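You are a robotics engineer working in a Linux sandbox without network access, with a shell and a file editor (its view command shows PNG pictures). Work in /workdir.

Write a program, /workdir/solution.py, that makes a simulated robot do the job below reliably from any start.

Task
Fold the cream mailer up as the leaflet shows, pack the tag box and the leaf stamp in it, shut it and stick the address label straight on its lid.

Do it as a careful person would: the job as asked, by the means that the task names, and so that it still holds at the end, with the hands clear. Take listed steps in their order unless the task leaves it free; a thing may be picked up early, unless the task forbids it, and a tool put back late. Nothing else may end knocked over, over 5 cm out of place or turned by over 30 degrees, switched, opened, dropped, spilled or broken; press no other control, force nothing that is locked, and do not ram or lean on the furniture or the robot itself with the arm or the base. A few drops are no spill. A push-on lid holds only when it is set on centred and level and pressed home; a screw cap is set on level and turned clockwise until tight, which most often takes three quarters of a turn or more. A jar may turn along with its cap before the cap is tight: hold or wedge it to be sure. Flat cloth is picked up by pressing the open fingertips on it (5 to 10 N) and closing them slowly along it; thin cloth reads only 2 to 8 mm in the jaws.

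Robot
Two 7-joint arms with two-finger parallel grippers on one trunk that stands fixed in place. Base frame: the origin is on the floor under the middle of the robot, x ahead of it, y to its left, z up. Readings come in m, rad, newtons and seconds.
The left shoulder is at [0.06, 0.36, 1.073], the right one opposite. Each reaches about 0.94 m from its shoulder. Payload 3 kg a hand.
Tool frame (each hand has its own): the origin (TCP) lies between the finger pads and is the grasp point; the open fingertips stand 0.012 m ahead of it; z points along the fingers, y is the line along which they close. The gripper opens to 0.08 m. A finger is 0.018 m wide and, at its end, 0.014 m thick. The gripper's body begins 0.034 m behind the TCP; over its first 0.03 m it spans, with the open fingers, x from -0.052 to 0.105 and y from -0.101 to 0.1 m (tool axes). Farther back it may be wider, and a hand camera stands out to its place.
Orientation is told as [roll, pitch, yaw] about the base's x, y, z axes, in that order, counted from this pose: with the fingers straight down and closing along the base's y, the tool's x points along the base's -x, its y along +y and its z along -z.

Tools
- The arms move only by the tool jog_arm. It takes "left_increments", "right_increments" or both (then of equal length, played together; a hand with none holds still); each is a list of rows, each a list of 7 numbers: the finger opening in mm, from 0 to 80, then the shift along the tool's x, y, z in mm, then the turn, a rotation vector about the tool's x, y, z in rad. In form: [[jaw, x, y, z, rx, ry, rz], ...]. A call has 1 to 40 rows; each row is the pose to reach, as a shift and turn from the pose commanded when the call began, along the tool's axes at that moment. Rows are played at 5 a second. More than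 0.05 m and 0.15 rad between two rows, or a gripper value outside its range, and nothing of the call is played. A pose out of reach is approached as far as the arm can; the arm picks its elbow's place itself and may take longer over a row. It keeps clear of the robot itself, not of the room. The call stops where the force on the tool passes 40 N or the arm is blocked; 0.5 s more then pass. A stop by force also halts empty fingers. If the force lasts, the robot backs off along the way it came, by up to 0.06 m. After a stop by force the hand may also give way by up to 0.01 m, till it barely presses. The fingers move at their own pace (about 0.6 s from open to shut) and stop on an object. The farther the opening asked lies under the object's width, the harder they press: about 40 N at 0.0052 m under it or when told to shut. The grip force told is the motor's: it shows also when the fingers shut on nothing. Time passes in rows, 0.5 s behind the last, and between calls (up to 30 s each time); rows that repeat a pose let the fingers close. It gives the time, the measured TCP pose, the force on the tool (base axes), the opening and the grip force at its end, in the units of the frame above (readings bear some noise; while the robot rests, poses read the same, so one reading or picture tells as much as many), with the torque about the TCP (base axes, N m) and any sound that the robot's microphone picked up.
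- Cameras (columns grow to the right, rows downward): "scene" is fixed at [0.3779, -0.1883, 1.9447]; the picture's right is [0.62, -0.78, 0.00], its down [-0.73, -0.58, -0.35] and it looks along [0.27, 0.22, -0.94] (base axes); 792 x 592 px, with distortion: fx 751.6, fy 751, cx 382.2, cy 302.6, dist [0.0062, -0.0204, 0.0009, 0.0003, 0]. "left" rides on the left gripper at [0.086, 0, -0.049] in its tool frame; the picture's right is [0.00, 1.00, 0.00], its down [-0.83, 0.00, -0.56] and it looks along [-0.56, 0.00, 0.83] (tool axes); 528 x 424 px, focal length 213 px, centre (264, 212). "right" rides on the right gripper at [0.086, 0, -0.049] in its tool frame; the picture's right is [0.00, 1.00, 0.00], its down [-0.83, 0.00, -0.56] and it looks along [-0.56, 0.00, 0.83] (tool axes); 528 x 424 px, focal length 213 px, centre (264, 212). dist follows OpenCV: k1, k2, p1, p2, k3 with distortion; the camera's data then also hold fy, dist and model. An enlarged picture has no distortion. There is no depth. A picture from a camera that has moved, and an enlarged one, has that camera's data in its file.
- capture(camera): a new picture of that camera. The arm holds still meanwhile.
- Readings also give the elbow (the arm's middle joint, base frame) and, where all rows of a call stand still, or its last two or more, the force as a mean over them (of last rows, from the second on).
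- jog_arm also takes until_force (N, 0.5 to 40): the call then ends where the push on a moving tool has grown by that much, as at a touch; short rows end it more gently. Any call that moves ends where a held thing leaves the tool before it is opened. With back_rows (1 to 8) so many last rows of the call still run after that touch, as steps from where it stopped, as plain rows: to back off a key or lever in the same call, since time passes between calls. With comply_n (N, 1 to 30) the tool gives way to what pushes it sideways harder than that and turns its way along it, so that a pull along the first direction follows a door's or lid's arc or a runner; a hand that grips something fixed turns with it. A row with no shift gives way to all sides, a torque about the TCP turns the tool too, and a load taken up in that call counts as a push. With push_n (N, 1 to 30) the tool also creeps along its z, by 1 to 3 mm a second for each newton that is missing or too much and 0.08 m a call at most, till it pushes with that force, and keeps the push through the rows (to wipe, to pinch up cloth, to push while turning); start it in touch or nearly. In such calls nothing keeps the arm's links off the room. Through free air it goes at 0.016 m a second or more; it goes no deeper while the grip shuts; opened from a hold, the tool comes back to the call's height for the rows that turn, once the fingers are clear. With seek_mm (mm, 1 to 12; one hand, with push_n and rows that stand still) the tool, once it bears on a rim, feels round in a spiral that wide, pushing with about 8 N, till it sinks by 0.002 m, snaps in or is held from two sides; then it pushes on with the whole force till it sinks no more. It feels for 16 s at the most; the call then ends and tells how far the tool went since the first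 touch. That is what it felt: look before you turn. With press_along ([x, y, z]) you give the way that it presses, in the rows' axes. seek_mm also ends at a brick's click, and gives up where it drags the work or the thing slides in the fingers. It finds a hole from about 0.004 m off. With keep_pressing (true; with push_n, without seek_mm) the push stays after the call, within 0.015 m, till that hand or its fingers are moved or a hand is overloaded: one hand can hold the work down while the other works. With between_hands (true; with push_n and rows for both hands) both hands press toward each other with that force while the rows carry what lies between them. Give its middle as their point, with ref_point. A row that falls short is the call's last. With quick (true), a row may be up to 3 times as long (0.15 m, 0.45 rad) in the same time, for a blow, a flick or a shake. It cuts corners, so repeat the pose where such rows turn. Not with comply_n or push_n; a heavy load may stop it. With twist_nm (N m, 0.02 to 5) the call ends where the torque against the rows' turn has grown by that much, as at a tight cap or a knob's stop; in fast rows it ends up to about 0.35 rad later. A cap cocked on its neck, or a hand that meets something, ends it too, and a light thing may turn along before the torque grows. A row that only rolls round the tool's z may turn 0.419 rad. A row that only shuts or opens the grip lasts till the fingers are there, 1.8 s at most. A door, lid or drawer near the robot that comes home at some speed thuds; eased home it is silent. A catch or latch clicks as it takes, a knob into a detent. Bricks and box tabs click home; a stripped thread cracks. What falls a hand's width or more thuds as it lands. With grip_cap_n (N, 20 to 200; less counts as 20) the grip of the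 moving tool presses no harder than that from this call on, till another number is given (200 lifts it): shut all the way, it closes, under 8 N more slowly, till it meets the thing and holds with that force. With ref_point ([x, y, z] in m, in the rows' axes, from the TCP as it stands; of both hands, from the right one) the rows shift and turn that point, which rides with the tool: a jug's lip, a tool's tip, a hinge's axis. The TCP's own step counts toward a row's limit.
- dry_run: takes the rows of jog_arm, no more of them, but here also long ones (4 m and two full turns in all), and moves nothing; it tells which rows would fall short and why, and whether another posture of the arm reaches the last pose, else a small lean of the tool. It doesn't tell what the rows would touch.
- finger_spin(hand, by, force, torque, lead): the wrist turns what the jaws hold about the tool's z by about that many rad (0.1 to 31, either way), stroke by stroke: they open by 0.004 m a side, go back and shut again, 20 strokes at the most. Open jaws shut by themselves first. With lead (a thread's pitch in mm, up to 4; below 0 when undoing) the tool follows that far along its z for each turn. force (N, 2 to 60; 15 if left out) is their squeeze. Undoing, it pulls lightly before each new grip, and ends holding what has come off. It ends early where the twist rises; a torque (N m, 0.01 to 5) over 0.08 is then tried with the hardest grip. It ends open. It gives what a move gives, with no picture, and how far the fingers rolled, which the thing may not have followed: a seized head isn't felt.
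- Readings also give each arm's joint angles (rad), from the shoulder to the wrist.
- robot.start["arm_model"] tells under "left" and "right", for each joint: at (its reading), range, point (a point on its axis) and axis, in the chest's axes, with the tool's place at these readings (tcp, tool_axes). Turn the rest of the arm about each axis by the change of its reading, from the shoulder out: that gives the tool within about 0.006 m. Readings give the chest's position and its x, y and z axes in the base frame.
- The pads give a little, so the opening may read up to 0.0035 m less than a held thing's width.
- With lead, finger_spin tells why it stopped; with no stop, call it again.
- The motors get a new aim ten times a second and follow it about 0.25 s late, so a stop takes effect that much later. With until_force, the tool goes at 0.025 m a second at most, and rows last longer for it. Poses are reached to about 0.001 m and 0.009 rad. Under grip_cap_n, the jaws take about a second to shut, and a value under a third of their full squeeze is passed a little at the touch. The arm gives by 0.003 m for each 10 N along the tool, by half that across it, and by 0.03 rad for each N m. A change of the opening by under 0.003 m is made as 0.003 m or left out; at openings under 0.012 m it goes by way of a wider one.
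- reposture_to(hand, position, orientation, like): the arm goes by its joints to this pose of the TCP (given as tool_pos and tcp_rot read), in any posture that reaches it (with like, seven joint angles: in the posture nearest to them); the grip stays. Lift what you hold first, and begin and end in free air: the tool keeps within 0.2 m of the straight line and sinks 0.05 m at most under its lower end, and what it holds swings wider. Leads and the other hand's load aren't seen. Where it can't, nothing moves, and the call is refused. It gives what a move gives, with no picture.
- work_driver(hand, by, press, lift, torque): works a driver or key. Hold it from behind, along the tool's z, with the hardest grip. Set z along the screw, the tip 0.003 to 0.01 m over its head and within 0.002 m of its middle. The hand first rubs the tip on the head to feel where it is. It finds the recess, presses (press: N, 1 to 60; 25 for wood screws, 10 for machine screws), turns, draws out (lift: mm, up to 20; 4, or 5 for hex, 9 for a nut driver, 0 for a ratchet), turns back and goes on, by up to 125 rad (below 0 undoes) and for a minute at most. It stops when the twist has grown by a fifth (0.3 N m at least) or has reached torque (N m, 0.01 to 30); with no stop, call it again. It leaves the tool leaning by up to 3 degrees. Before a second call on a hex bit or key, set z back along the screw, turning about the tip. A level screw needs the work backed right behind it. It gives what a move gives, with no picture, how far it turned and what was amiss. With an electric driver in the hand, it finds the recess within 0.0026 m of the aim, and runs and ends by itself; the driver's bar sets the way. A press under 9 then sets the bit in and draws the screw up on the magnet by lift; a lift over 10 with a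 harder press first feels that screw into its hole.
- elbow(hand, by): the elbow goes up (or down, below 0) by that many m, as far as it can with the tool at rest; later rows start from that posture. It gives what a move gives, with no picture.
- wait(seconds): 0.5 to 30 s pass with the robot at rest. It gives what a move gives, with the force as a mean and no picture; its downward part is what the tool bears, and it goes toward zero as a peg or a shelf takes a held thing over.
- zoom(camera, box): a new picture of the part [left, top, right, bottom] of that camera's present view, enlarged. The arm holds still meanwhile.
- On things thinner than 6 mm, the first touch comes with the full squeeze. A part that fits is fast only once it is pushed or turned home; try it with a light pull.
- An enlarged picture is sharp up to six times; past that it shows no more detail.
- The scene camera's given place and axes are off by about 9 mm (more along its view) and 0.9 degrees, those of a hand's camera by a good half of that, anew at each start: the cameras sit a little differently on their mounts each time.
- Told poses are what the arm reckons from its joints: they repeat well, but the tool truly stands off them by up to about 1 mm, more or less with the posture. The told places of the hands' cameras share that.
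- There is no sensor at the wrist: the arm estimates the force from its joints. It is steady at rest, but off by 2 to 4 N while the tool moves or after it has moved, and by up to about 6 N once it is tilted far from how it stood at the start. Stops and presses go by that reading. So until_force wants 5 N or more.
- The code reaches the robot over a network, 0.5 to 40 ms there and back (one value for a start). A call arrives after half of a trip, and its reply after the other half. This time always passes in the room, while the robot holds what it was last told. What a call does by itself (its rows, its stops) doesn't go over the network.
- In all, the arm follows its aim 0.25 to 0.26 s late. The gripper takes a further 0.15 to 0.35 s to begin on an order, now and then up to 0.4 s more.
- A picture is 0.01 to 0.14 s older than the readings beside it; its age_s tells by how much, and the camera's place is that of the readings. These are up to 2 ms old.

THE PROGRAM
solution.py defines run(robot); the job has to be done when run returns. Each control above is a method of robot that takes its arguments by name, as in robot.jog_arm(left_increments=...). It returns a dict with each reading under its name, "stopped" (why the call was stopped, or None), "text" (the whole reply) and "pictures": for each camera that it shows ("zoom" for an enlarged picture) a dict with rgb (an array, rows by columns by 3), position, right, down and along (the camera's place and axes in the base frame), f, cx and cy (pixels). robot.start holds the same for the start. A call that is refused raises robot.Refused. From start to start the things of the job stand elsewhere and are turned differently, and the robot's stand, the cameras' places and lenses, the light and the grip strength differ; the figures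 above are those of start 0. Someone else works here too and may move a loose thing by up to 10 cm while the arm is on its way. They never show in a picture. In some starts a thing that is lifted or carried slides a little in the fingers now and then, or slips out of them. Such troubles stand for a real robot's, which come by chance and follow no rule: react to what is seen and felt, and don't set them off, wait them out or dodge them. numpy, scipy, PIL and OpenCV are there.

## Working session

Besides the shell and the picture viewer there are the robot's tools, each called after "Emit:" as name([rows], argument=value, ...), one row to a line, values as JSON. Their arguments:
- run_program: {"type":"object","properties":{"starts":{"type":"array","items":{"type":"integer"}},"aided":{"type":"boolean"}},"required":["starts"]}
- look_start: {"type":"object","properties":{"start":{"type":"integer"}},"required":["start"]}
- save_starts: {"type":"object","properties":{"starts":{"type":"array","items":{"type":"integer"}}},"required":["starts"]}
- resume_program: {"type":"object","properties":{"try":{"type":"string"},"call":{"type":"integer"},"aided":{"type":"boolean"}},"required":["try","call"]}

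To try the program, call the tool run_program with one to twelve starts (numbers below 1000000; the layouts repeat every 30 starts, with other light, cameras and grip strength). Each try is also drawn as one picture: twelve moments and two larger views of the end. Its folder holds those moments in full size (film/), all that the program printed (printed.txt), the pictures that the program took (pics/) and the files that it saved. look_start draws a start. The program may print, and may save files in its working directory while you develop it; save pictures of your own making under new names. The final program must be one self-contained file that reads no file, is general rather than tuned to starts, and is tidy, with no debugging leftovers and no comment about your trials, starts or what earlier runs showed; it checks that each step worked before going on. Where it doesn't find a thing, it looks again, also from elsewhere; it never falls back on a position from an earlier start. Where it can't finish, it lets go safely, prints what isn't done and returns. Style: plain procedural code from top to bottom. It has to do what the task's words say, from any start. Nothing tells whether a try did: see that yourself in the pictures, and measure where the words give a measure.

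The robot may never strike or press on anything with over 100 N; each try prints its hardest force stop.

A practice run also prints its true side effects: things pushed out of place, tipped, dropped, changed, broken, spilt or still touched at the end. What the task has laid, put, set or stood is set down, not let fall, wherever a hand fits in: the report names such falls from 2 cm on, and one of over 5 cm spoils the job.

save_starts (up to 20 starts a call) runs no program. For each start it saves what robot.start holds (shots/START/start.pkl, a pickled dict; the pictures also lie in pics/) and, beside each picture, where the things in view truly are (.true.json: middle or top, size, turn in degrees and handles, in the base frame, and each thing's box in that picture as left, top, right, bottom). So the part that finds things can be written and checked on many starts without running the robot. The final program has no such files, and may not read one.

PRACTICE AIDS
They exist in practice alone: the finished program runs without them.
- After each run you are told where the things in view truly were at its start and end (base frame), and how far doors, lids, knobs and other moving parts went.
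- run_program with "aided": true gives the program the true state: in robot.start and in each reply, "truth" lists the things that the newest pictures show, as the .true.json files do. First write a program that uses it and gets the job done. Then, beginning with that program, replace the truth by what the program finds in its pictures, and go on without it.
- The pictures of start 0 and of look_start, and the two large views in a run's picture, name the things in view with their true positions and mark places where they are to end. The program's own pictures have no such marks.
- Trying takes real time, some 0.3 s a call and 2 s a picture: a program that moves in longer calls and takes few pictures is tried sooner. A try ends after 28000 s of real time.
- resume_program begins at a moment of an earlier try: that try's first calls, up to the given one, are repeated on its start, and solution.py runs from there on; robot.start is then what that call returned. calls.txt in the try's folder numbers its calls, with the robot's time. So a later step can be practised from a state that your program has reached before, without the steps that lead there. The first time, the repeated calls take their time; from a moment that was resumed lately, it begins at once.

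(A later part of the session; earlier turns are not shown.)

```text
truly, parts that move: cream mailer front wall turns from 90 (shut) to 0 (open) degrees: 0 at the start, -0.7 to 146.3 on the way, 89.4 at the end; cream mailer left front ear turns from 90 (shut) to 0 (open) degrees: -0 at the start, -27.9 to 154.2 on the way, 89.5 at the end; cream mailer left outer wall turns from 90 (shut) to 0 (open) degrees: -0 at the start, -0.1 to 90.5 on the way, 89.5 at the end; cream mailer right front ear turns from 90 (shut) to 0 (open) degrees: -0 at the start, -27.9 to 150.6 on the way, 89.5 at the end; cream mailer left wall top turns from 90 (shut) to 0 (open) degrees: 0 at the start, -2.5 to 91.2 on the way, 88.1 at the end; cream mailer right outer wall turns from 90 (shut) to 0 (open) degrees: -0 at the start, -0.1 to 90.6 on the way, 89.5 at the end; cream mailer left inner wall turns from 90 (shut) to 0 (open) degrees: 0 at the start, 0 to 130.2 on the way, 91.2 at the end; cream mailer back wall turns from 90 (shut) to 0 (open) degrees: -0 at the start, -0 to 91.3 on the way, 90.8 at the end

start 124: the program ran to its end; ended at 906 s after 565 calls; force stops 2, the hardest at 40 N; side effects: none; picture: runs/063_start124/film.png
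truly, at the start (base frame, m): cream mailer middle [0.596, 0.2, 0.741], turned -109.0 degrees; tag box middle [0.614, -0.172, 0.757], turned -4.0 degrees; cream mailer inside top [0.6, 0.199, 0.743], turned -109.0 degrees; leaf stamp middle [0.606, -0.272, 0.758], turned -90.0 degrees; address label middle [0.741, -0.231, 0.824], turned -94.0 degrees; cream mailer left front ear middle [0.551, 0.338, 0.741], turned to -0.0 degrees (shut 90.0, open 0.0); cream mailer front wall middle [0.513, 0.229, 0.741], turned to 0.0 degrees (shut 90.0, open 0.0); cream mailer left outer wall middle [0.636, 0.317, 0.741], turned to -0.0 degrees (shut 90.0, open 0.0); brown project board middle [0.705, -0.229, 0.744], turned -94.0 degrees; cream mailer left wall top middle [0.646, 0.348, 0.741], turned to 0.0 degrees (shut 90.0, open 0.0); cream mailer right inner wall middle [0.535, 0.022, 0.741], turned to 0.0 degrees (shut 90.0, open 0.0); cream mailer left inner wall middle [0.657, 0.378, 0.741], turned to 0.0 degrees (shut 90.0, open 0.0); cream mailer left back ear middle [0.716, 0.282, 0.741], turned to 0.0 degrees (shut 90.0, open 0.0); cream mailer back wall middle [0.68, 0.172, 0.741], turned to -0.0 degrees (shut 90.0, open 0.0); cream mailer right front ear middle [0.476, 0.119, 0.741], turned to -0.0 degrees (shut 90.0, open 0.0); cream mailer right wall top middle [0.546, 0.053, 0.741], turned to 0.0 degrees (shut 90.0, open 0.0)
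truly, at the end (base frame, m): cream mailer middle [0.519, 0.131, 0.741], turned -89.0 degrees; address label middle [0.519, 0.111, 0.8], turned -88.0 degrees; cream mailer right wall top middle [0.52, 0.041, 0.801], turned to 86.1 degrees (shut 90.0, open 0.0); cream mailer left wall top middle [0.518, 0.222, 0.801], turned to 86.7 degrees (shut 90.0, open 0.0); cream mailer right front ear middle [0.487, 0.041, 0.77], turned to 89.5 degrees (shut 90.0, open 0.0); cream mailer right outer wall middle [0.52, 0.038, 0.771], turned to 89.5 degrees (shut 90.0, open 0.0); cream mailer left front ear middle [0.485, 0.221, 0.77], turned to 89.5 degrees (shut 90.0, open 0.0); cream mailer left outer wall middle [0.518, 0.225, 0.771], turned to 89.5 degrees (shut 90.0, open 0.0); cream mailer right inner wall middle [0.52, 0.045, 0.772], turned to 93.2 degrees (shut 90.0, open 0.0); cream mailer right lid wing middle [0.52, 0.05, 0.776], turned to 91.1 degrees (shut 90.0, open 0.0); cream mailer left inner wall middle [0.518, 0.218, 0.772], turned to 92.6 degrees (shut 90.0, open 0.0); cream mailer left lid wing middle [0.518, 0.212, 0.776], turned to 94.0 degrees (shut 90.0, open 0.0); felt pad middle [0.627, 0.563, 0.764], turned -90.0 degrees; cream mailer lid middle [0.52, 0.131, 0.798], turned to 91.5 degrees (shut 90.0, open 0.0); cream mailer front wall middle [0.46, 0.131, 0.771], turned to 89.4 degrees (shut 90.0, open 0.0); cream mailer tuck flap middle [0.463, 0.131, 0.77], turned to 88.0 degrees (shut 90.0, open 0.0)
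truly, parts that move: cream mailer left front ear turns from 90 (shut) to 0 (open) degrees: -0 at the start, -27.8 to 151.2 on the way, 89.5 at the end; cream mailer front wall turns from 90 (shut) to 0 (open) degrees: 0 at the start, -1.3 to 146.3 on the way, 89.4 at the end; cream mailer left outer wall turns from 90 (shut) to 0 (open) degrees: -0 at the start, -0.1 to 90.5 on the way, 89.5 at the end; cream mailer left wall top turns from 90 (shut) to 0 (open) degrees: 0 at the start, -2.4 to 90.3 on the way, 86.7 at the end; cream mailer right inner wall turns from 90 (shut) to 0 (open) degrees: 0 at the start, 0 to 131.9 on the way, 93.2 at the end; cream mailer left inner wall turns from 90 (shut) to 0 (open) degrees: 0 at the start, 0 to 129.8 on the way, 92.6 at the end; cream mailer left back ear turns from 90 (shut) to 0 (open) degrees: 0 at the start, 0 to 154.2 on the way, 89.5 at the end; cream mailer back wall turns from 90 (shut) to 0 (open) degrees: -0 at the start, -0 to 91.3 on the way, 90.8 at the end

start 125: the program ran to its end; ended at 907 s after 558 calls; force stops 2, the hardest at 40 N; side effects: none; picture: runs/063_start125/film.png
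truly, at the start (base frame, m): cream mailer middle [0.521, 0.138, 0.741], turned -85.0 degrees; tag box middle [0.514, -0.244, 0.757], turned -1.0 degrees; cream mailer inside top [0.525, 0.138, 0.743], turned -85.0 degrees; leaf stamp middle [0.511, -0.343, 0.758], turned -87.0 degrees; address label middle [0.643, -0.297, 0.824], turned -91.0 degrees; brown project board middle [0.607, -0.296, 0.744], turned -91.0 degrees; label feeder middle [0.693, -0.298, 0.786], turned -91.0 degrees; cream mailer lid middle [0.696, 0.153, 0.741], turned to -0.0 degrees (shut 90.0, open 0.0); cream mailer back wall middle [0.609, 0.145, 0.741], turned to -0.0 degrees (shut 90.0, open 0.0); cream mailer left lid wing middle [0.689, 0.256, 0.741], turned to 0.0 degrees (shut 90.0, open 0.0); cream mailer left back ear middle [0.599, 0.261, 0.741], turned to 0.0 degrees (shut 90.0, open 0.0); cream mailer tuck flap middle [0.779, 0.159, 0.741], turned to -0.0 degrees (shut 90.0, open 0.0); cream mailer right lid wing middle [0.706, 0.049, 0.741], turned to 0.0 degrees (shut 90.0, open 0.0); cream mailer right back ear middle [0.617, 0.03, 0.741], turned to 0.0 degrees (shut 90.0, open 0.0); cream mailer left outer wall middle [0.511, 0.261, 0.741], turned to -0.0 degrees (shut 90.0, open 0.0); cream mailer right inner wall middle [0.536, -0.049, 0.741], turned to 0.0 degrees (shut 90.0, open 0.0)
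truly, at the end (base frame, m): cream mailer middle [0.519, 0.133, 0.741], turned -88.0 degrees; address label middle [0.519, 0.115, 0.8], turned -88.0 degrees; cream mailer right wall top middle [0.522, 0.043, 0.801], turned to 87.1 degrees (shut 90.0, open 0.0); cream mailer left wall top middle [0.517, 0.224, 0.801], turned to 86.9 degrees (shut 90.0, open 0.0); felt pad middle [0.577, 0.513, 0.764], turned -90.0 degrees; cream mailer right front ear middle [0.489, 0.042, 0.77], turned to 89.5 degrees (shut 90.0, open 0.0); cream mailer right outer wall middle [0.522, 0.04, 0.771], turned to 89.5 degrees (shut 90.0, open 0.0); cream mailer left front ear middle [0.484, 0.223, 0.77], turned to 89.5 degrees (shut 90.0, open 0.0); cream mailer left outer wall middle [0.517, 0.227, 0.771], turned to 89.5 degrees (shut 90.0, open 0.0); cream mailer right inner wall middle [0.522, 0.047, 0.772], turned to 92.2 degrees (shut 90.0, open 0.0); cream mailer right lid wing middle [0.522, 0.052, 0.776], turned to 92.1 degrees (shut 90.0, open 0.0); cream mailer left inner wall middle [0.517, 0.22, 0.772], turned to 92.4 degrees (shut 90.0, open 0.0); cream mailer left lid wing middle [0.517, 0.215, 0.776], turned to 92.2 degrees (shut 90.0, open 0.0); brown project board middle [0.607, -0.296, 0.744], turned -91.0 degrees; red leaf blotter middle [0.675, 0.513, 0.764], turned -90.0 degrees; cream mailer lid middle [0.52, 0.133, 0.798], turned to 91.5 degrees (shut 90.0, open 0.0)
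truly, parts that move: cream mailer lid turns from 90 (shut) to 0 (open) degrees: -0 at the start, -2.8 to 91.5 on the way, 91.5 at the end; cream mailer back wall turns from 90 (shut) to 0 (open) degrees: -0 at the start, -0.1 to 91.3 on the way, 90.8 at the end; cream mailer left lid wing turns from 90 (shut) to 0 (open) degrees: 0 at the start, 0 to 156.4 on the way, 92.2 at the end; cream mailer left back ear turns from 90 (shut) to 0 (open) degrees: 0 at the start, 0 to 154.7 on the way, 89.5 at the end; cream mailer tuck flap turns from 90 (shut) to 0 (open) degrees: -0 at the start, -0 to 123.3 on the way, 88 at the end; cream mailer right lid wing turns from 90 (shut) to 0 (open) degrees: 0 at the start, -0.2 to 158.4 on the way, 92.1 at the end; cream mailer right back ear turns from 90 (shut) to 0 (open) degrees: 0 at the start, 0 to 153.3 on the way, 89.5 at the end; cream mailer left outer wall turns from 90 (shut) to 0 (open) degrees: -0 at the start, -0.1 to 90.5 on the way, 89.5 at the end

start 126: the program ran to its end; ended at 942 s after 579 calls; force stops 4, the hardest at 43 N; side effects: none; picture: runs/063_start126/film.png
truly, at the start (base frame, m): cream mailer middle [0.583, 0.132, 0.741], turned -89.0 degrees; tag box middle [0.49, -0.222, 0.757], turned 0.0 degrees; cream mailer inside top [0.587, 0.132, 0.743], turned -89.0 degrees; leaf stamp middle [0.49, -0.322, 0.758], turned -86.0 degrees; address label middle [0.621, -0.271, 0.824], turned -90.0 degrees; cream mailer left outer wall middle [0.58, 0.255, 0.741], turned to -0.0 degrees (shut 90.0, open 0.0); cream mailer back wall middle [0.671, 0.134, 0.741], turned to -0.0 degrees (shut 90.0, open 0.0); cream mailer left back ear middle [0.668, 0.25, 0.741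], turned to 0.0 degrees (shut 90.0, open 0.0); cream mailer left wall top middle [0.58, 0.288, 0.741], turned to 0.0 degrees (shut 90.0, open 0.0); cream mailer front wall middle [0.494, 0.13, 0.741], turned to 0.0 degrees (shut 90.0, open 0.0); cream mailer left front ear middle [0.493, 0.246, 0.741], turned to -0.0 degrees (shut 90.0, open 0.0); cream mailer left inner wall middle [0.579, 0.32, 0.741], turned to 0.0 degrees (shut 90.0, open 0.0); cream mailer left lid wing middle [0.757, 0.239, 0.741], turned to 0.0 degrees (shut 90.0, open 0.0); cream mailer lid middle [0.758, 0.135, 0.741], turned to -0.0 degrees (shut 90.0, open 0.0); cream mailer right back ear middle [0.672, 0.017, 0.741], turned to 0.0 degrees (shut 90.0, open 0.0); cream mailer right outer wall middle [0.585, 0.009, 0.741], turned to -0.0 degrees (shut 90.0, open 0.0)
truly, at the end (base frame, m): cream mailer middle [0.521, 0.13, 0.741], turned -90.0 degrees; address label middle [0.523, 0.107, 0.8], turned -89.0 degrees; cream mailer right wall top middle [0.521, 0.039, 0.801], turned to 86.6 degrees (shut 90.0, open 0.0); cream mailer left wall top middle [0.521, 0.22, 0.801], turned to 86.9 degrees (shut 90.0, open 0.0); felt pad middle [0.577, 0.513, 0.764], turned -90.0 degrees; cream mailer right front ear middle [0.488, 0.04, 0.77], turned to 89.5 degrees (shut 90.0, open 0.0); cream mailer right outer wall middle [0.521, 0.036, 0.771], turned to 89.5 degrees (shut 90.0, open 0.0); cream mailer left front ear middle [0.488, 0.22, 0.77], turned to 89.5 degrees (shut 90.0, open 0.0); cream mailer left outer wall middle [0.521, 0.223, 0.771], turned to 89.5 degrees (shut 90.0, open 0.0); cream mailer right inner wall middle [0.521, 0.043, 0.772], turned to 92.6 degrees (shut 90.0, open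 0.0); cream mailer right lid wing middle [0.521, 0.048, 0.776], turned to 92.0 degrees (shut 90.0, open 0.0); cream mailer left inner wall middle [0.521, 0.216, 0.772], turned to 92.4 degrees (shut 90.0, open 0.0); cream mailer left lid wing middle [0.521, 0.211, 0.776], turned to 91.9 degrees (shut 90.0, open 0.0); brown project board middle [0.585, -0.271, 0.744], turned -90.0 degrees; label feeder middle [0.671, -0.27, 0.786], turned -90.0 degrees; red leaf blotter middle [0.675, 0.513, 0.764], turned -90.0 degrees
truly, parts that move: cream mailer left outer wall turns from 90 (shut) to 0 (open) degrees: -0 at the start, -0.1 to 90.5 on the way, 89.5 at the end; cream mailer back wall turns from 90 (shut) to 0 (open) degrees: -0 at the start, -0 to 91.3 on the way, 90.8 at the end; cream mailer left back ear turns from 90 (shut) to 0 (open) degrees: 0 at the start, 0 to 154.2 on the way, 89.5 at the end; cream mailer left wall top turns from 90 (shut) to 0 (open) degrees: 0 at the start, -1.4 to 90.6 on the way, 86.9 at the end; cream mailer front wall turns from 90 (shut) to 0 (open) degrees: 0 at the start, 0 to 146.2 on the way, 89.4 at the end; cream mailer left front ear turns from 90 (shut) to 0 (open) degrees: -0 at the start, -27.6 to 152.2 on the way, 89.5 at the end; cream mailer left inner wall turns from 90 (shut) to 0 (open) degrees: 0 at the start, 0 to 128.7 on the way, 92.4 at the end; cream mailer left lid wing turns from 90 (shut) to 0 (open) degrees: 0 at the start, 0 to 158.2 on the way, 91.9 at the end

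start 128: the program ran to its end; ended at 974 s after 602 calls; force stops 3, the hardest at 40 N; side effects: none; picture: runs/063_start128/film.png
truly, at the start (base frame, m): cream mailer middle [0.572, 0.272, 0.741], turned -104.0 degrees; tag box middle [0.562, -0.073, 0.757], turned -2.0 degrees; cream mailer inside top [0.576, 0.271, 0.743], turned -104.0 degrees; leaf stamp middle [0.559, -0.173, 0.758], turned -88.0 degrees; address label middle [0.691, -0.126, 0.824], turned -92.0 degrees; cream mailer front wall middle [0.487, 0.293, 0.741], turned to 0.0 degrees (shut 90.0, open 0.0); brown project board middle [0.655, -0.125, 0.744], turned -92.0 degrees; cream mailer right front ear middle [0.46, 0.18, 0.741], turned to -0.0 degrees (shut 90.0, open 0.0); cream mailer left front ear middle [0.516, 0.406, 0.741], turned to -0.0 degrees (shut 90.0, open 0.0); label feeder middle [0.741, -0.128, 0.786], turned -92.0 degrees; cream mailer right outer wall middle [0.543, 0.153, 0.741], turned to -0.0 degrees (shut 90.0, open 0.0); cream mailer right wall top middle [0.535, 0.121, 0.741], turned to 0.0 degrees (shut 90.0, open 0.0); cream mailer left outer wall middle [0.602, 0.391, 0.741], turned to -0.0 degrees (shut 90.0, open 0.0); cream mailer right inner wall middle [0.527, 0.089, 0.741], turned to 0.0 degrees (shut 90.0, open 0.0); cream mailer back wall middle [0.658, 0.251, 0.741], turned to -0.0 degrees (shut 90.0, open 0.0); cream mailer left wall top middle [0.61, 0.423, 0.741], turned to 0.0 degrees (shut 90.0, open 0.0)
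truly, at the end (base frame, m): address label middle [0.52, 0.202, 0.8], turned -90.0 degrees; cream mailer right wall top middle [0.521, 0.134, 0.801], turned to 86.2 degrees (shut 90.0, open 0.0); cream mailer left wall top middle [0.52, 0.314, 0.801], turned to 87.5 degrees (shut 90.0, open 0.0); cream mailer right front ear middle [0.488, 0.133, 0.77], turned to 89.5 degrees (shut 90.0, open 0.0); cream mailer right outer wall middle [0.521, 0.13, 0.771], turned to 89.5 degrees (shut 90.0, open 0.0); cream mailer left outer wall middle [0.52, 0.317, 0.771], turned to 89.5 degrees (shut 90.0, open 0.0); cream mailer right inner wall middle [0.521, 0.137, 0.772], turned to 93.1 degrees (shut 90.0, open 0.0); cream mailer right lid wing middle [0.521, 0.142, 0.776], turned to 91.0 degrees (shut 90.0, open 0.0); cream mailer left inner wall middle [0.52, 0.31, 0.772], turned to 91.8 degrees (shut 90.0, open 0.0); cream mailer left lid wing middle [0.52, 0.305, 0.776], turned to 91.1 degrees (shut 90.0, open 0.0); brown project board middle [0.655, -0.125, 0.744], turned -92.0 degrees; felt pad middle [0.627, 0.663, 0.764], turned -90.0 degrees; cream mailer lid middle [0.521, 0.224, 0.798], turned to 91.5 degrees (shut 90.0, open 0.0); cream mailer front wall middle [0.461, 0.223, 0.771], turned to 89.4 degrees (shut 90.0, open 0.0); cream mailer tuck flap middle [0.464, 0.223, 0.77], turned to 88.0 degrees (shut 90.0, open 0.0); label feeder middle [0.741, -0.128, 0.786], turned -92.0 degrees
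truly, parts that move: cream mailer front wall turns from 90 (shut) to 0 (open) degrees: 0 at the start, -0.3 to 146.9 on the way, 89.4 at the end; cream mailer right front ear turns from 90 (shut) to 0 (open) degrees: -0 at the start, -27.9 to 152.1 on the way, 89.5 at the end; cream mailer left front ear turns from 90 (shut) to 0 (open) degrees: -0 at the start, -27.9 to 151.4 on the way, 89.5 at the end; cream mailer right outer wall turns from 90 (shut) to 0 (open) degrees: -0 at the start, -0.1 to 90.6 on the way, 89.5 at the end; cream mailer right wall top turns from 90 (shut) to 0 (open) degrees: 0 at the start, -2.5 to 89.7 on the way, 86.2 at the end; cream mailer left outer wall turns from 90 (shut) to 0 (open) degrees: -0 at the start, -0.1 to 90.5 on the way, 89.5 at the end; cream mailer right inner wall turns from 90 (shut) to 0 (open) degrees: 0 at the start, 0 to 131.5 on the way, 93.1 at the end; cream mailer back wall turns from 90 (shut) to 0 (open) degrees: -0 at the start, -0 to 91.3 on the way, 90.8 at the end

start 130: the program ran to its end; ended at 955 s after 579 calls; force stops 1, the hardest at 42 N; side effects: none; picture: runs/063_start130/film.png
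truly, at the start (base frame, m): cream mailer middle [0.611, 0.178, 0.741], turned -96.0 degrees; tag box middle [0.568, -0.179, 0.757], turned 0.0 degrees; cream mailer inside top [0.615, 0.178, 0.743], turned -96.0 degrees; leaf stamp middle [0.569, -0.279, 0.758], turned -86.0 degrees; address label middle [0.7, -0.228, 0.824], turned -90.0 degrees; label feeder middle [0.75, -0.228, 0.786], turned -90.0 degrees; cream mailer front wall middle [0.524, 0.188, 0.741], turned to 0.0 degrees (shut 90.0, open 0.0); brown project board middle [0.664, -0.229, 0.744], turned -90.0 degrees; cream mailer right front ear middle [0.513, 0.072, 0.741], turned to -0.0 degrees (shut 90.0, open 0.0); cream mailer left front ear middle [0.537, 0.303, 0.741], turned to -0.0 degrees (shut 90.0, open 0.0); cream mailer right outer wall middle [0.599, 0.056, 0.741], turned to -0.0 degrees (shut 90.0, open 0.0); cream mailer left outer wall middle [0.624, 0.301, 0.741], turned to -0.0 degrees (shut 90.0, open 0.0); cream mailer right wall top middle [0.595, 0.023, 0.741], turned to 0.0 degrees (shut 90.0, open 0.0); cream mailer left wall top middle [0.628, 0.333, 0.741], turned to 0.0 degrees (shut 90.0, open 0.0); cream mailer back wall middle [0.7, 0.169, 0.741], turned to -0.0 degrees (shut 90.0, open 0.0); cream mailer right inner wall middle [0.592, -0.009, 0.741], turned to 0.0 degrees (shut 90.0, open 0.0)
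truly, at the end (base frame, m): address label middle [0.524, 0.117, 0.8], turned -91.0 degrees; cream mailer right wall top middle [0.523, 0.049, 0.801], turned to 86.5 degrees (shut 90.0, open 0.0); cream mailer left wall top middle [0.526, 0.229, 0.801], turned to 86.1 degrees (shut 90.0, open 0.0); cream mailer right front ear middle [0.489, 0.049, 0.77], turned to 89.5 degrees (shut 90.0, open 0.0); cream mailer right outer wall middle [0.522, 0.045, 0.771], turned to 89.5 degrees (shut 90.0, open 0.0); cream mailer left outer wall middle [0.526, 0.232, 0.771], turned to 89.5 degrees (shut 90.0, open 0.0); cream mailer right inner wall middle [0.523, 0.052, 0.772], turned to 92.8 degrees (shut 90.0, open 0.0); cream mailer right lid wing middle [0.523, 0.058, 0.776], turned to 92.1 degrees (shut 90.0, open 0.0); cream mailer left inner wall middle [0.526, 0.225, 0.772], turned to 93.1 degrees (shut 90.0, open 0.0); cream mailer left lid wing middle [0.526, 0.22, 0.776], turned to 91.6 degrees (shut 90.0, open 0.0); felt pad middle [0.627, 0.563, 0.764], turned -90.0 degrees; brown project board middle [0.664, -0.229, 0.744], turned -90.0 degrees; cream mailer lid middle [0.525, 0.139, 0.798], turned to 91.5 degrees (shut 90.0, open 0.0); cream mailer front wall middle [0.465, 0.14, 0.771], turned to 89.4 degrees (shut 90.0, open 0.0); cream mailer tuck flap middle [0.468, 0.14, 0.77], turned to 88.0 degrees (shut 90.0, open 0.0); cream mailer back wall middle [0.583, 0.138, 0.771], turned to 90.8 degrees (shut 90.0, open 0.0)
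truly, parts that move: cream mailer front wall turns from 90 (shut) to 0 (open) degrees: 0 at the start, -1 to 146.7 on the way, 89.4 at the end; cream mailer right front ear turns from 90 (shut) to 0 (open) degrees: -0 at the start, -27.9 to 150.7 on the way, 89.5 at the end; cream mailer left front ear turns from 90 (shut) to 0 (open) degrees: -0 at the start, -27.9 to 152 on the way, 89.5 at the end; cream mailer right outer wall turns from 90 (shut) to 0 (open) degrees: -0 at the start, -0.1 to 90.5 on the way, 89.5 at the end; cream mailer left outer wall turns from 90 (shut) to 0 (open) degrees: -0 at the start, -0.1 to 90.5 on the way, 89.5 at the end; cream mailer right wall top turns from 90 (shut) to 0 (open) degrees: 0 at the start, -1.8 to 89.5 on the way, 86.5 at the end; cream mailer left wall top turns from 90 (shut) to 0 (open) degrees: 0 at the start, -2 to 90 on the way, 86.1 at the end; cream mailer back wall turns from 90 (shut) to 0 (open) degrees: -0 at the start, -0 to 91.3 on the way, 90.8 at the end

start 131: the program ran to its end; ended at 909 s after 556 calls; force stops 2, the hardest at 42 N; side effects: none; picture: runs/063_start131/film.png
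truly, at the start (base frame, m): cream mailer middle [0.541, 0.25, 0.741], turned -91.0 degrees; tag box middle [0.503, -0.142, 0.757], turned 1.0 degrees; cream mailer inside top [0.545, 0.25, 0.743], turned -91.0 degrees; leaf stamp middle [0.505, -0.242, 0.758], turned -85.0 degrees; address label middle [0.635, -0.189, 0.824], turned -89.0 degrees; cream mailer back wall middle [0.629, 0.249, 0.741], turned to -0.0 degrees (shut 90.0, open 0.0); cream mailer left outer wall middle [0.542, 0.373, 0.741], turned to -0.0 degrees (shut 90.0, open 0.0); cream mailer left back ear middle [0.629, 0.365, 0.741], turned to 0.0 degrees (shut 90.0, open 0.0); cream mailer left wall top middle [0.542, 0.406, 0.741], turned to 0.0 degrees (shut 90.0, open 0.0); cream mailer front wall middle [0.452, 0.251, 0.741], turned to 0.0 degrees (shut 90.0, open 0.0); cream mailer left front ear middle [0.455, 0.367, 0.741], turned to -0.0 degrees (shut 90.0, open 0.0); cream mailer left inner wall middle [0.543, 0.438, 0.741], turned to 0.0 degrees (shut 90.0, open 0.0); cream mailer left lid wing middle [0.718, 0.352, 0.741], turned to 0.0 degrees (shut 90.0, open 0.0); cream mailer lid middle [0.716, 0.248, 0.741], turned to -0.0 degrees (shut 90.0, open 0.0); cream mailer right back ear middle [0.627, 0.133, 0.741], turned to 0.0 degrees (shut 90.0, open 0.0); cream mailer right outer wall middle [0.539, 0.127, 0.741], turned to -0.0 degrees (shut 90.0, open 0.0)
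truly, at the end (base frame, m): cream mailer middle [0.522, 0.153, 0.741], turned -88.0 degrees; address label middle [0.522, 0.133, 0.8], turned -87.0 degrees; cream mailer right wall top middle [0.525, 0.062, 0.801], turned to 87.1 degrees (shut 90.0, open 0.0); cream mailer left wall top middle [0.519, 0.243, 0.801], turned to 86.7 degrees (shut 90.0, open 0.0); brown project board middle [0.599, -0.19, 0.744], turned -89.0 degrees; cream mailer right front ear middle [0.491, 0.061, 0.77], turned to 89.5 degrees (shut 90.0, open 0.0); cream mailer right outer wall middle [0.525, 0.059, 0.771], turned to 89.5 degrees (shut 90.0, open 0.0); cream mailer left front ear middle [0.486, 0.242, 0.77], turned to 89.5 degrees (shut 90.0, open 0.0); cream mailer left outer wall middle [0.519, 0.246, 0.771], turned to 89.5 degrees (shut 90.0, open 0.0); cream mailer right inner wall middle [0.524, 0.066, 0.772], turned to 92.2 degrees (shut 90.0, open 0.0); cream mailer right lid wing middle [0.525, 0.071, 0.776], turned to 90.2 degrees (shut 90.0, open 0.0); cream mailer left inner wall middle [0.519, 0.239, 0.772], turned to 92.6 degrees (shut 90.0, open 0.0); cream mailer left lid wing middle [0.519, 0.234, 0.776], turned to 91.7 degrees (shut 90.0, open 0.0); label feeder middle [0.685, -0.188, 0.786], turned -89.0 degrees; felt pad middle [0.577, 0.613, 0.764], turned -90.0 degrees; cream mailer lid middle [0.522, 0.153, 0.798], turned to 91.5 degrees (shut 90.0, open 0.0)
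truly, parts that move: cream mailer back wall turns from 90 (shut) to 0 (open) degrees: -0 at the start, -0 to 91.3 on the way, 90.8 at the end; cream mailer left outer wall turns from 90 (shut) to 0 (open) degrees: -0 at the start, -0.1 to 90.5 on the way, 89.5 at the end; cream mailer left back ear turns from 90 (shut) to 0 (open) degrees: 0 at the start, 0 to 154.1 on the way, 89.5 at the end; cream mailer left wall top turns from 90 (shut) to 0 (open) degrees: 0 at the start, -2.6 to 90.2 on the way, 86.7 at the end; cream mailer front wall turns from 90 (shut) to 0 (open) degrees: 0 at the start, 0 to 145.6 on the way, 89.4 at the end; cream mailer left front ear turns from 90 (shut) to 0 (open) degrees: -0 at the start, -25.9 to 150 on the way, 89.5 at the end; cream mailer left inner wall turns from 90 (shut) to 0 (open) degrees: 0 at the start, 0 to 129.7 on the way, 92.6 at the end; cream mailer left lid wing turns from 90 (shut) to 0 (open) degrees: 0 at the start, 0 to 157.4 on the way, 91.7 at the end

start 144: the program ran to its end; ended at 884 s after 539 calls; force stops 0; side effects: none; picture: runs/063_start144/film.png
truly, at the start (base frame, m): cream mailer middle [0.622, 0.266, 0.741], turned -86.0 degrees; tag box middle [0.597, -0.099, 0.757], turned 4.0 degrees; cream mailer inside top [0.626, 0.266, 0.743], turned -86.0 degrees; leaf stamp middle [0.605, -0.198, 0.758], turned -82.0 degrees; address label middle [0.731, -0.138, 0.824], turned -86.0 degrees; brown project board middle [0.696, -0.141, 0.744], turned -86.0 degrees; cream mailer left outer wall middle [0.614, 0.389, 0.741], turned to -0.0 degrees (shut 90.0, open 0.0); cream mailer left front ear middle [0.527, 0.376, 0.741], turned to -0.0 degrees (shut 90.0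, open 0.0); cream mailer left wall top middle [0.612, 0.422, 0.741], turned to 0.0 degrees (shut 90.0, open 0.0); cream mailer front wall middle [0.534, 0.26, 0.741], turned to 0.0 degrees (shut 90.0, open 0.0); label feeder middle [0.781, -0.135, 0.786], turned -86.0 degrees; cream mailer left inner wall middle [0.61, 0.454, 0.741], turned to 0.0 degrees (shut 90.0, open 0.0); cream mailer left back ear middle [0.701, 0.388, 0.741], turned to 0.0 degrees (shut 90.0, open 0.0); cream mailer back wall middle [0.711, 0.272, 0.741], turned to -0.0 degrees (shut 90.0, open 0.0); cream mailer right inner wall middle [0.635, 0.078, 0.741], turned to 0.0 degrees (shut 90.0, open 0.0); cream mailer right front ear middle [0.543, 0.145, 0.741], turned to -0.0 degrees (shut 90.0, open 0.0)
truly, at the end (base frame, m): address label middle [0.567, 0.187, 0.8], turned -90.0 degrees; cream mailer right wall top middle [0.567, 0.116, 0.801], turned to 86.3 degrees (shut 90.0, open 0.0); cream mailer left wall top middle [0.567, 0.297, 0.801], turned to 87.3 degrees (shut 90.0, open 0.0); cream mailer right outer wall middle [0.567, 0.113, 0.771], turned to 89.5 degrees (shut 90.0, open 0.0); cream mailer left outer wall middle [0.567, 0.3, 0.771], turned to 89.5 degrees (shut 90.0, open 0.0); cream mailer right inner wall middle [0.567, 0.12, 0.772], turned to 93.0 degrees (shut 90.0, open 0.0); cream mailer left inner wall middle [0.567, 0.293, 0.772], turned to 92.0 degrees (shut 90.0, open 0.0); cream mailer left lid wing middle [0.567, 0.287, 0.776], turned to 93.7 degrees (shut 90.0, open 0.0); brown project board middle [0.696, -0.141, 0.744], turned -86.0 degrees; felt pad middle [0.677, 0.663, 0.764], turned -90.0 degrees; cream mailer lid middle [0.567, 0.207, 0.798],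 turned to 91.5 degrees (shut 90.0, open 0.0); cream mailer front wall middle [0.507, 0.207, 0.771], turned to 89.4 degrees (shut 90.0, open 0.0); cream mailer tuck flap middle [0.51, 0.207, 0.77], turned to 88.0 degrees (shut 90.0, open 0.0); label feeder middle [0.781, -0.135, 0.786], turned -86.0 degrees; cream mailer back wall middle [0.625, 0.207, 0.771], turned to 90.8 degrees (shut 90.0, open 0.0); red leaf blotter middle [0.775, 0.663, 0.764], turned -90.0 degrees
truly, parts that move: cream mailer left outer wall turns from 90 (shut) to 0 (open) degrees: -0 at the start, -0.1 to 90.5 on the way, 89.5 at the end; cream mailer left front ear turns from 90 (shut) to 0 (open) degrees: -0 at the start, -26.3 to 151.4 on the way, 89.5 at the end; cream mailer left wall top turns from 90 (shut) to 0 (open) degrees: 0 at the start, -1.8 to 90.9 on the way, 87.3 at the end; cream mailer front wall turns from 90 (shut) to 0 (open) degrees: 0 at the start, -0.1 to 145.7 on the way, 89.4 at the end; cream mailer left inner wall turns from 90 (shut) to 0 (open) degrees: 0 at the start, 0 to 127.5 on the way, 92 at the end; cream mailer left back ear turns from 90 (shut) to 0 (open) degrees: 0 at the start, 0 to 153.2 on the way, 89.5 at the end; cream mailer back wall turns from 90 (shut) to 0 (open) degrees: -0 at the start, -0 to 91.3 on the way, 90.8 at the end; cream mailer right inner wall turns from 90 (shut) to 0 (open) degrees: 0 at the start, 0 to 129.4 on the way, 93 at the end

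start 143: the program ran to its end; ended at 1076 s after 647 calls; force stops 3, the hardest at 40 N; side effects: none; picture: runs/063_start143/film.png
truly, at the start (base frame, m): cream mailer middle [0.526, 0.196, 0.741], turned -67.0 degrees; tag box middle [0.491, -0.2, 0.757], turned -1.0 degrees; cream mailer inside top [0.53, 0.198, 0.743], turned -67.0 degrees; leaf stamp middle [0.489, -0.3, 0.758], turned -87.0 degrees; address label middle [0.621, -0.251, 0.824], turned -91.0 degrees; brown project board middle [0.585, -0.251, 0.744], turned -91.0 degrees; label feeder middle [0.671, -0.252, 0.786], turned -91.0 degrees; cream mailer back wall middle [0.608, 0.231, 0.741], turned to -0.0 degrees (shut 90.0, open 0.0); cream mailer lid middle [0.687, 0.266, 0.741], turned to -0.0 degrees (shut 90.0, open 0.0); cream mailer right back ear middle [0.652, 0.124, 0.741], turned to 0.0 degrees (shut 90.0, open 0.0); cream mailer left back ear middle [0.56, 0.337, 0.741], turned to 0.0 degrees (shut 90.0, open 0.0); cream mailer right lid wing middle [0.73, 0.171, 0.741], turned to 0.0 degrees (shut 90.0, open 0.0); cream mailer left lid wing middle [0.647, 0.362, 0.741], turned to 0.0 degrees (shut 90.0, open 0.0); cream mailer tuck flap middle [0.763, 0.299, 0.741], turned to -0.0 degrees (shut 90.0, open 0.0); cream mailer right outer wall middle [0.575, 0.083, 0.741], turned to -0.0 degrees (shut 90.0, open 0.0); cream mailer left outer wall middle [0.477, 0.309, 0.741], turned to -0.0 degrees (shut 90.0, open 0.0)
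truly, at the end (base frame, m): cream mailer middle [0.523, 0.135, 0.741], turned -90.0 degrees; address label middle [0.525, 0.115, 0.8], turned -90.0 degrees; cream mailer right wall top middle [0.523, 0.045, 0.801], turned to 86.3 degrees (shut 90.0, open 0.0); cream mailer left wall top middle [0.523, 0.225, 0.801], turned to 87.1 degrees (shut 90.0, open 0.0); felt pad middle [0.527, 0.563, 0.764], turned -90.0 degrees; cream mailer right front ear middle [0.49, 0.045, 0.77], turned to 89.5 degrees (shut 90.0, open 0.0); cream mailer right outer wall middle [0.523, 0.041, 0.771], turned to 89.5 degrees (shut 90.0, open 0.0); cream mailer left outer wall middle [0.523, 0.228, 0.771], turned to 89.5 degrees (shut 90.0, open 0.0); cream mailer right inner wall middle [0.523, 0.049, 0.772], turned to 93.0 degrees (shut 90.0, open 0.0); cream mailer right lid wing middle [0.523, 0.054, 0.776], turned to 91.5 degrees (shut 90.0, open 0.0); cream mailer left inner wall middle [0.523, 0.221, 0.772], turned to 92.2 degrees (shut 90.0, open 0.0); cream mailer left lid wing middle [0.524, 0.216, 0.776], turned to 92.1 degrees (shut 90.0, open 0.0); brown project board middle [0.585, -0.251, 0.744], turned -91.0 degrees; label feeder middle [0.67, -0.251, 0.786], turned -91.0 degrees; red leaf blotter middle [0.625, 0.563, 0.764], turned -90.0 degrees; cream mailer lid middle [0.524, 0.135, 0.798], turned to 91.5 degrees (shut 90.0, open 0.0)
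truly, parts that move: cream mailer back wall turns from 90 (shut) to 0 (open) degrees: -0 at the start, -0 to 91.3 on the way, 90.8 at the end; cream mailer lid turns from 90 (shut) to 0 (open) degrees: -0 at the start, -2.7 to 91.5 on the way, 91.5 at the end; cream mailer right back ear turns from 90 (shut) to 0 (open) degrees: 0 at the start, 0 to 153.3 on the way, 89.5 at the end; cream mailer left back ear turns from 90 (shut) to 0 (open) degrees: 0 at the start, 0 to 153.4 on the way, 89.5 at the end; cream mailer right lid wing turns from 90 (shut) to 0 (open) degrees: 0 at the start, -0.3 to 156.4 on the way, 91.5 at the end; cream mailer left lid wing turns from 90 (shut) to 0 (open) degrees: 0 at the start, 0 to 158.2 on the way, 92.1 at the end; cream mailer tuck flap turns from 90 (shut) to 0 (open) degrees: -0 at the start, -0 to 117.2 on the way, 88 at the end; cream mailer right outer wall turns from 90 (shut) to 0 (open) degrees: -0 at the start, -0.1 to 90.6 on the way, 89.5 at the end

start 138: the program ran to its end; ended at 926 s after 562 calls; force stops 0; side effects: none; picture: runs/063_start138/film.png
truly, at the start (base frame, m): cream mailer middle [0.547, 0.3, 0.741], turned -82.0 degrees; tag box middle [0.533, -0.093, 0.757], turned 0.0 degrees; cream mailer inside top [0.551, 0.301, 0.743], turned -82.0 degrees; leaf stamp middle [0.533, -0.193, 0.758], turned -86.0 degrees; address label middle [0.664, -0.143, 0.824], turned -90.0 degrees; cream mailer front wall middle [0.459, 0.289, 0.741], turned to 0.0 degrees (shut 90.0, open 0.0); cream mailer left front ear middle [0.445, 0.404, 0.741], turned to -0.0 degrees (shut 90.0, open 0.0); cream mailer left outer wall middle [0.53, 0.422, 0.741], turned to -0.0 degrees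 (shut 90.0, open 0.0); cream mailer right front ear middle [0.476, 0.174, 0.741], turned to -0.0 degrees (shut 90.0, open 0.0); cream mailer left wall top middle [0.526, 0.455, 0.741], turned to 0.0 degrees (shut 90.0, open 0.0); cream mailer right outer wall middle [0.563, 0.179, 0.741], turned to -0.0 degrees (shut 90.0, open 0.0); cream mailer back wall middle [0.635, 0.312, 0.741], turned to -0.0 degrees (shut 90.0, open 0.0); cream mailer left inner wall middle [0.522, 0.487, 0.741], turned to 0.0 degrees (shut 90.0, open 0.0); cream mailer left back ear middle [0.618, 0.427, 0.741], turned to 0.0 degrees (shut 90.0, open 0.0); brown project board middle [0.628, -0.143, 0.744], turned -90.0 degrees; cream mailer right wall top middle [0.568, 0.146, 0.741], turned to 0.0 degrees (shut 90.0, open 0.0)
truly, at the end (base frame, m): address label middle [0.523, 0.175, 0.8], turned -88.0 degrees; cream mailer right wall top middle [0.525, 0.105, 0.801], turned to 86.4 degrees (shut 90.0, open 0.0); cream mailer left wall top middle [0.522, 0.286, 0.801], turned to 88.0 degrees (shut 90.0, open 0.0); cream mailer right outer wall middle [0.525, 0.102, 0.771], turned to 89.5 degrees (shut 90.0, open 0.0); cream mailer left front ear middle [0.489, 0.285, 0.77], turned to 89.5 degrees (shut 90.0, open 0.0); cream mailer left outer wall middle [0.522, 0.289, 0.771], turned to 89.5 degrees (shut 90.0, open 0.0); cream mailer right inner wall middle [0.525, 0.109, 0.772], turned to 92.9 degrees (shut 90.0, open 0.0); cream mailer left inner wall middle [0.522, 0.282, 0.772], turned to 91.3 degrees (shut 90.0, open 0.0); cream mailer left lid wing middle [0.523, 0.276, 0.776], turned to 92.7 degrees (shut 90.0, open 0.0); brown project board middle [0.628, -0.143, 0.744],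 turned -90.0 degrees; felt pad middle [0.577, 0.663, 0.764], turned -90.0 degrees; label feeder middle [0.714, -0.143, 0.786], turned -90.0 degrees; cream mailer lid middle [0.524, 0.195, 0.798], turned to 91.5 degrees (shut 90.0, open 0.0); cream mailer front wall middle [0.464, 0.194, 0.771], turned to 89.4 degrees (shut 90.0, open 0.0); cream mailer tuck flap middle [0.468, 0.194, 0.77], turned to 88.0 degrees (shut 90.0, open 0.0); cream mailer back wall middle [0.582, 0.196, 0.771], turned to 90.8 degrees (shut 90.0, open 0.0)
truly, parts that move: cream mailer front wall turns from 90 (shut) to 0 (open) degrees: 0 at the start, 0 to 146.9 on the way, 89.4 at the end; cream mailer left front ear turns from 90 (shut) to 0 (open) degrees: -0 at the start, -27.9 to 150.2 on the way, 89.5 at the end; cream mailer left outer wall turns from 90 (shut) to 0 (open) degrees: -0 at the start, -0.1 to 90.5 on the way, 89.5 at the end; cream mailer right front ear turns from 90 (shut) to 0 (open) degrees: -0 at the start, -27.9 to 151.2 on the way, 89.5 at the end; cream mailer left wall top turns from 90 (shut) to 0 (open) degrees: 0 at the start, -2.7 to 91.2 on the way, 88 at the end; cream mailer right outer wall turns from 90 (shut) to 0 (open) degrees: -0 at the start, -0.1 to 90.5 on the way, 89.5 at the end; cream mailer back wall turns from 90 (shut) to 0 (open) degrees: -0 at the start, -0 to 91.3 on the way, 90.8 at the end; cream mailer left inner wall turns from 90 (shut) to 0 (open) degrees: 0 at the start, 0 to 129.5 on the way, 91.3 at the end
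```

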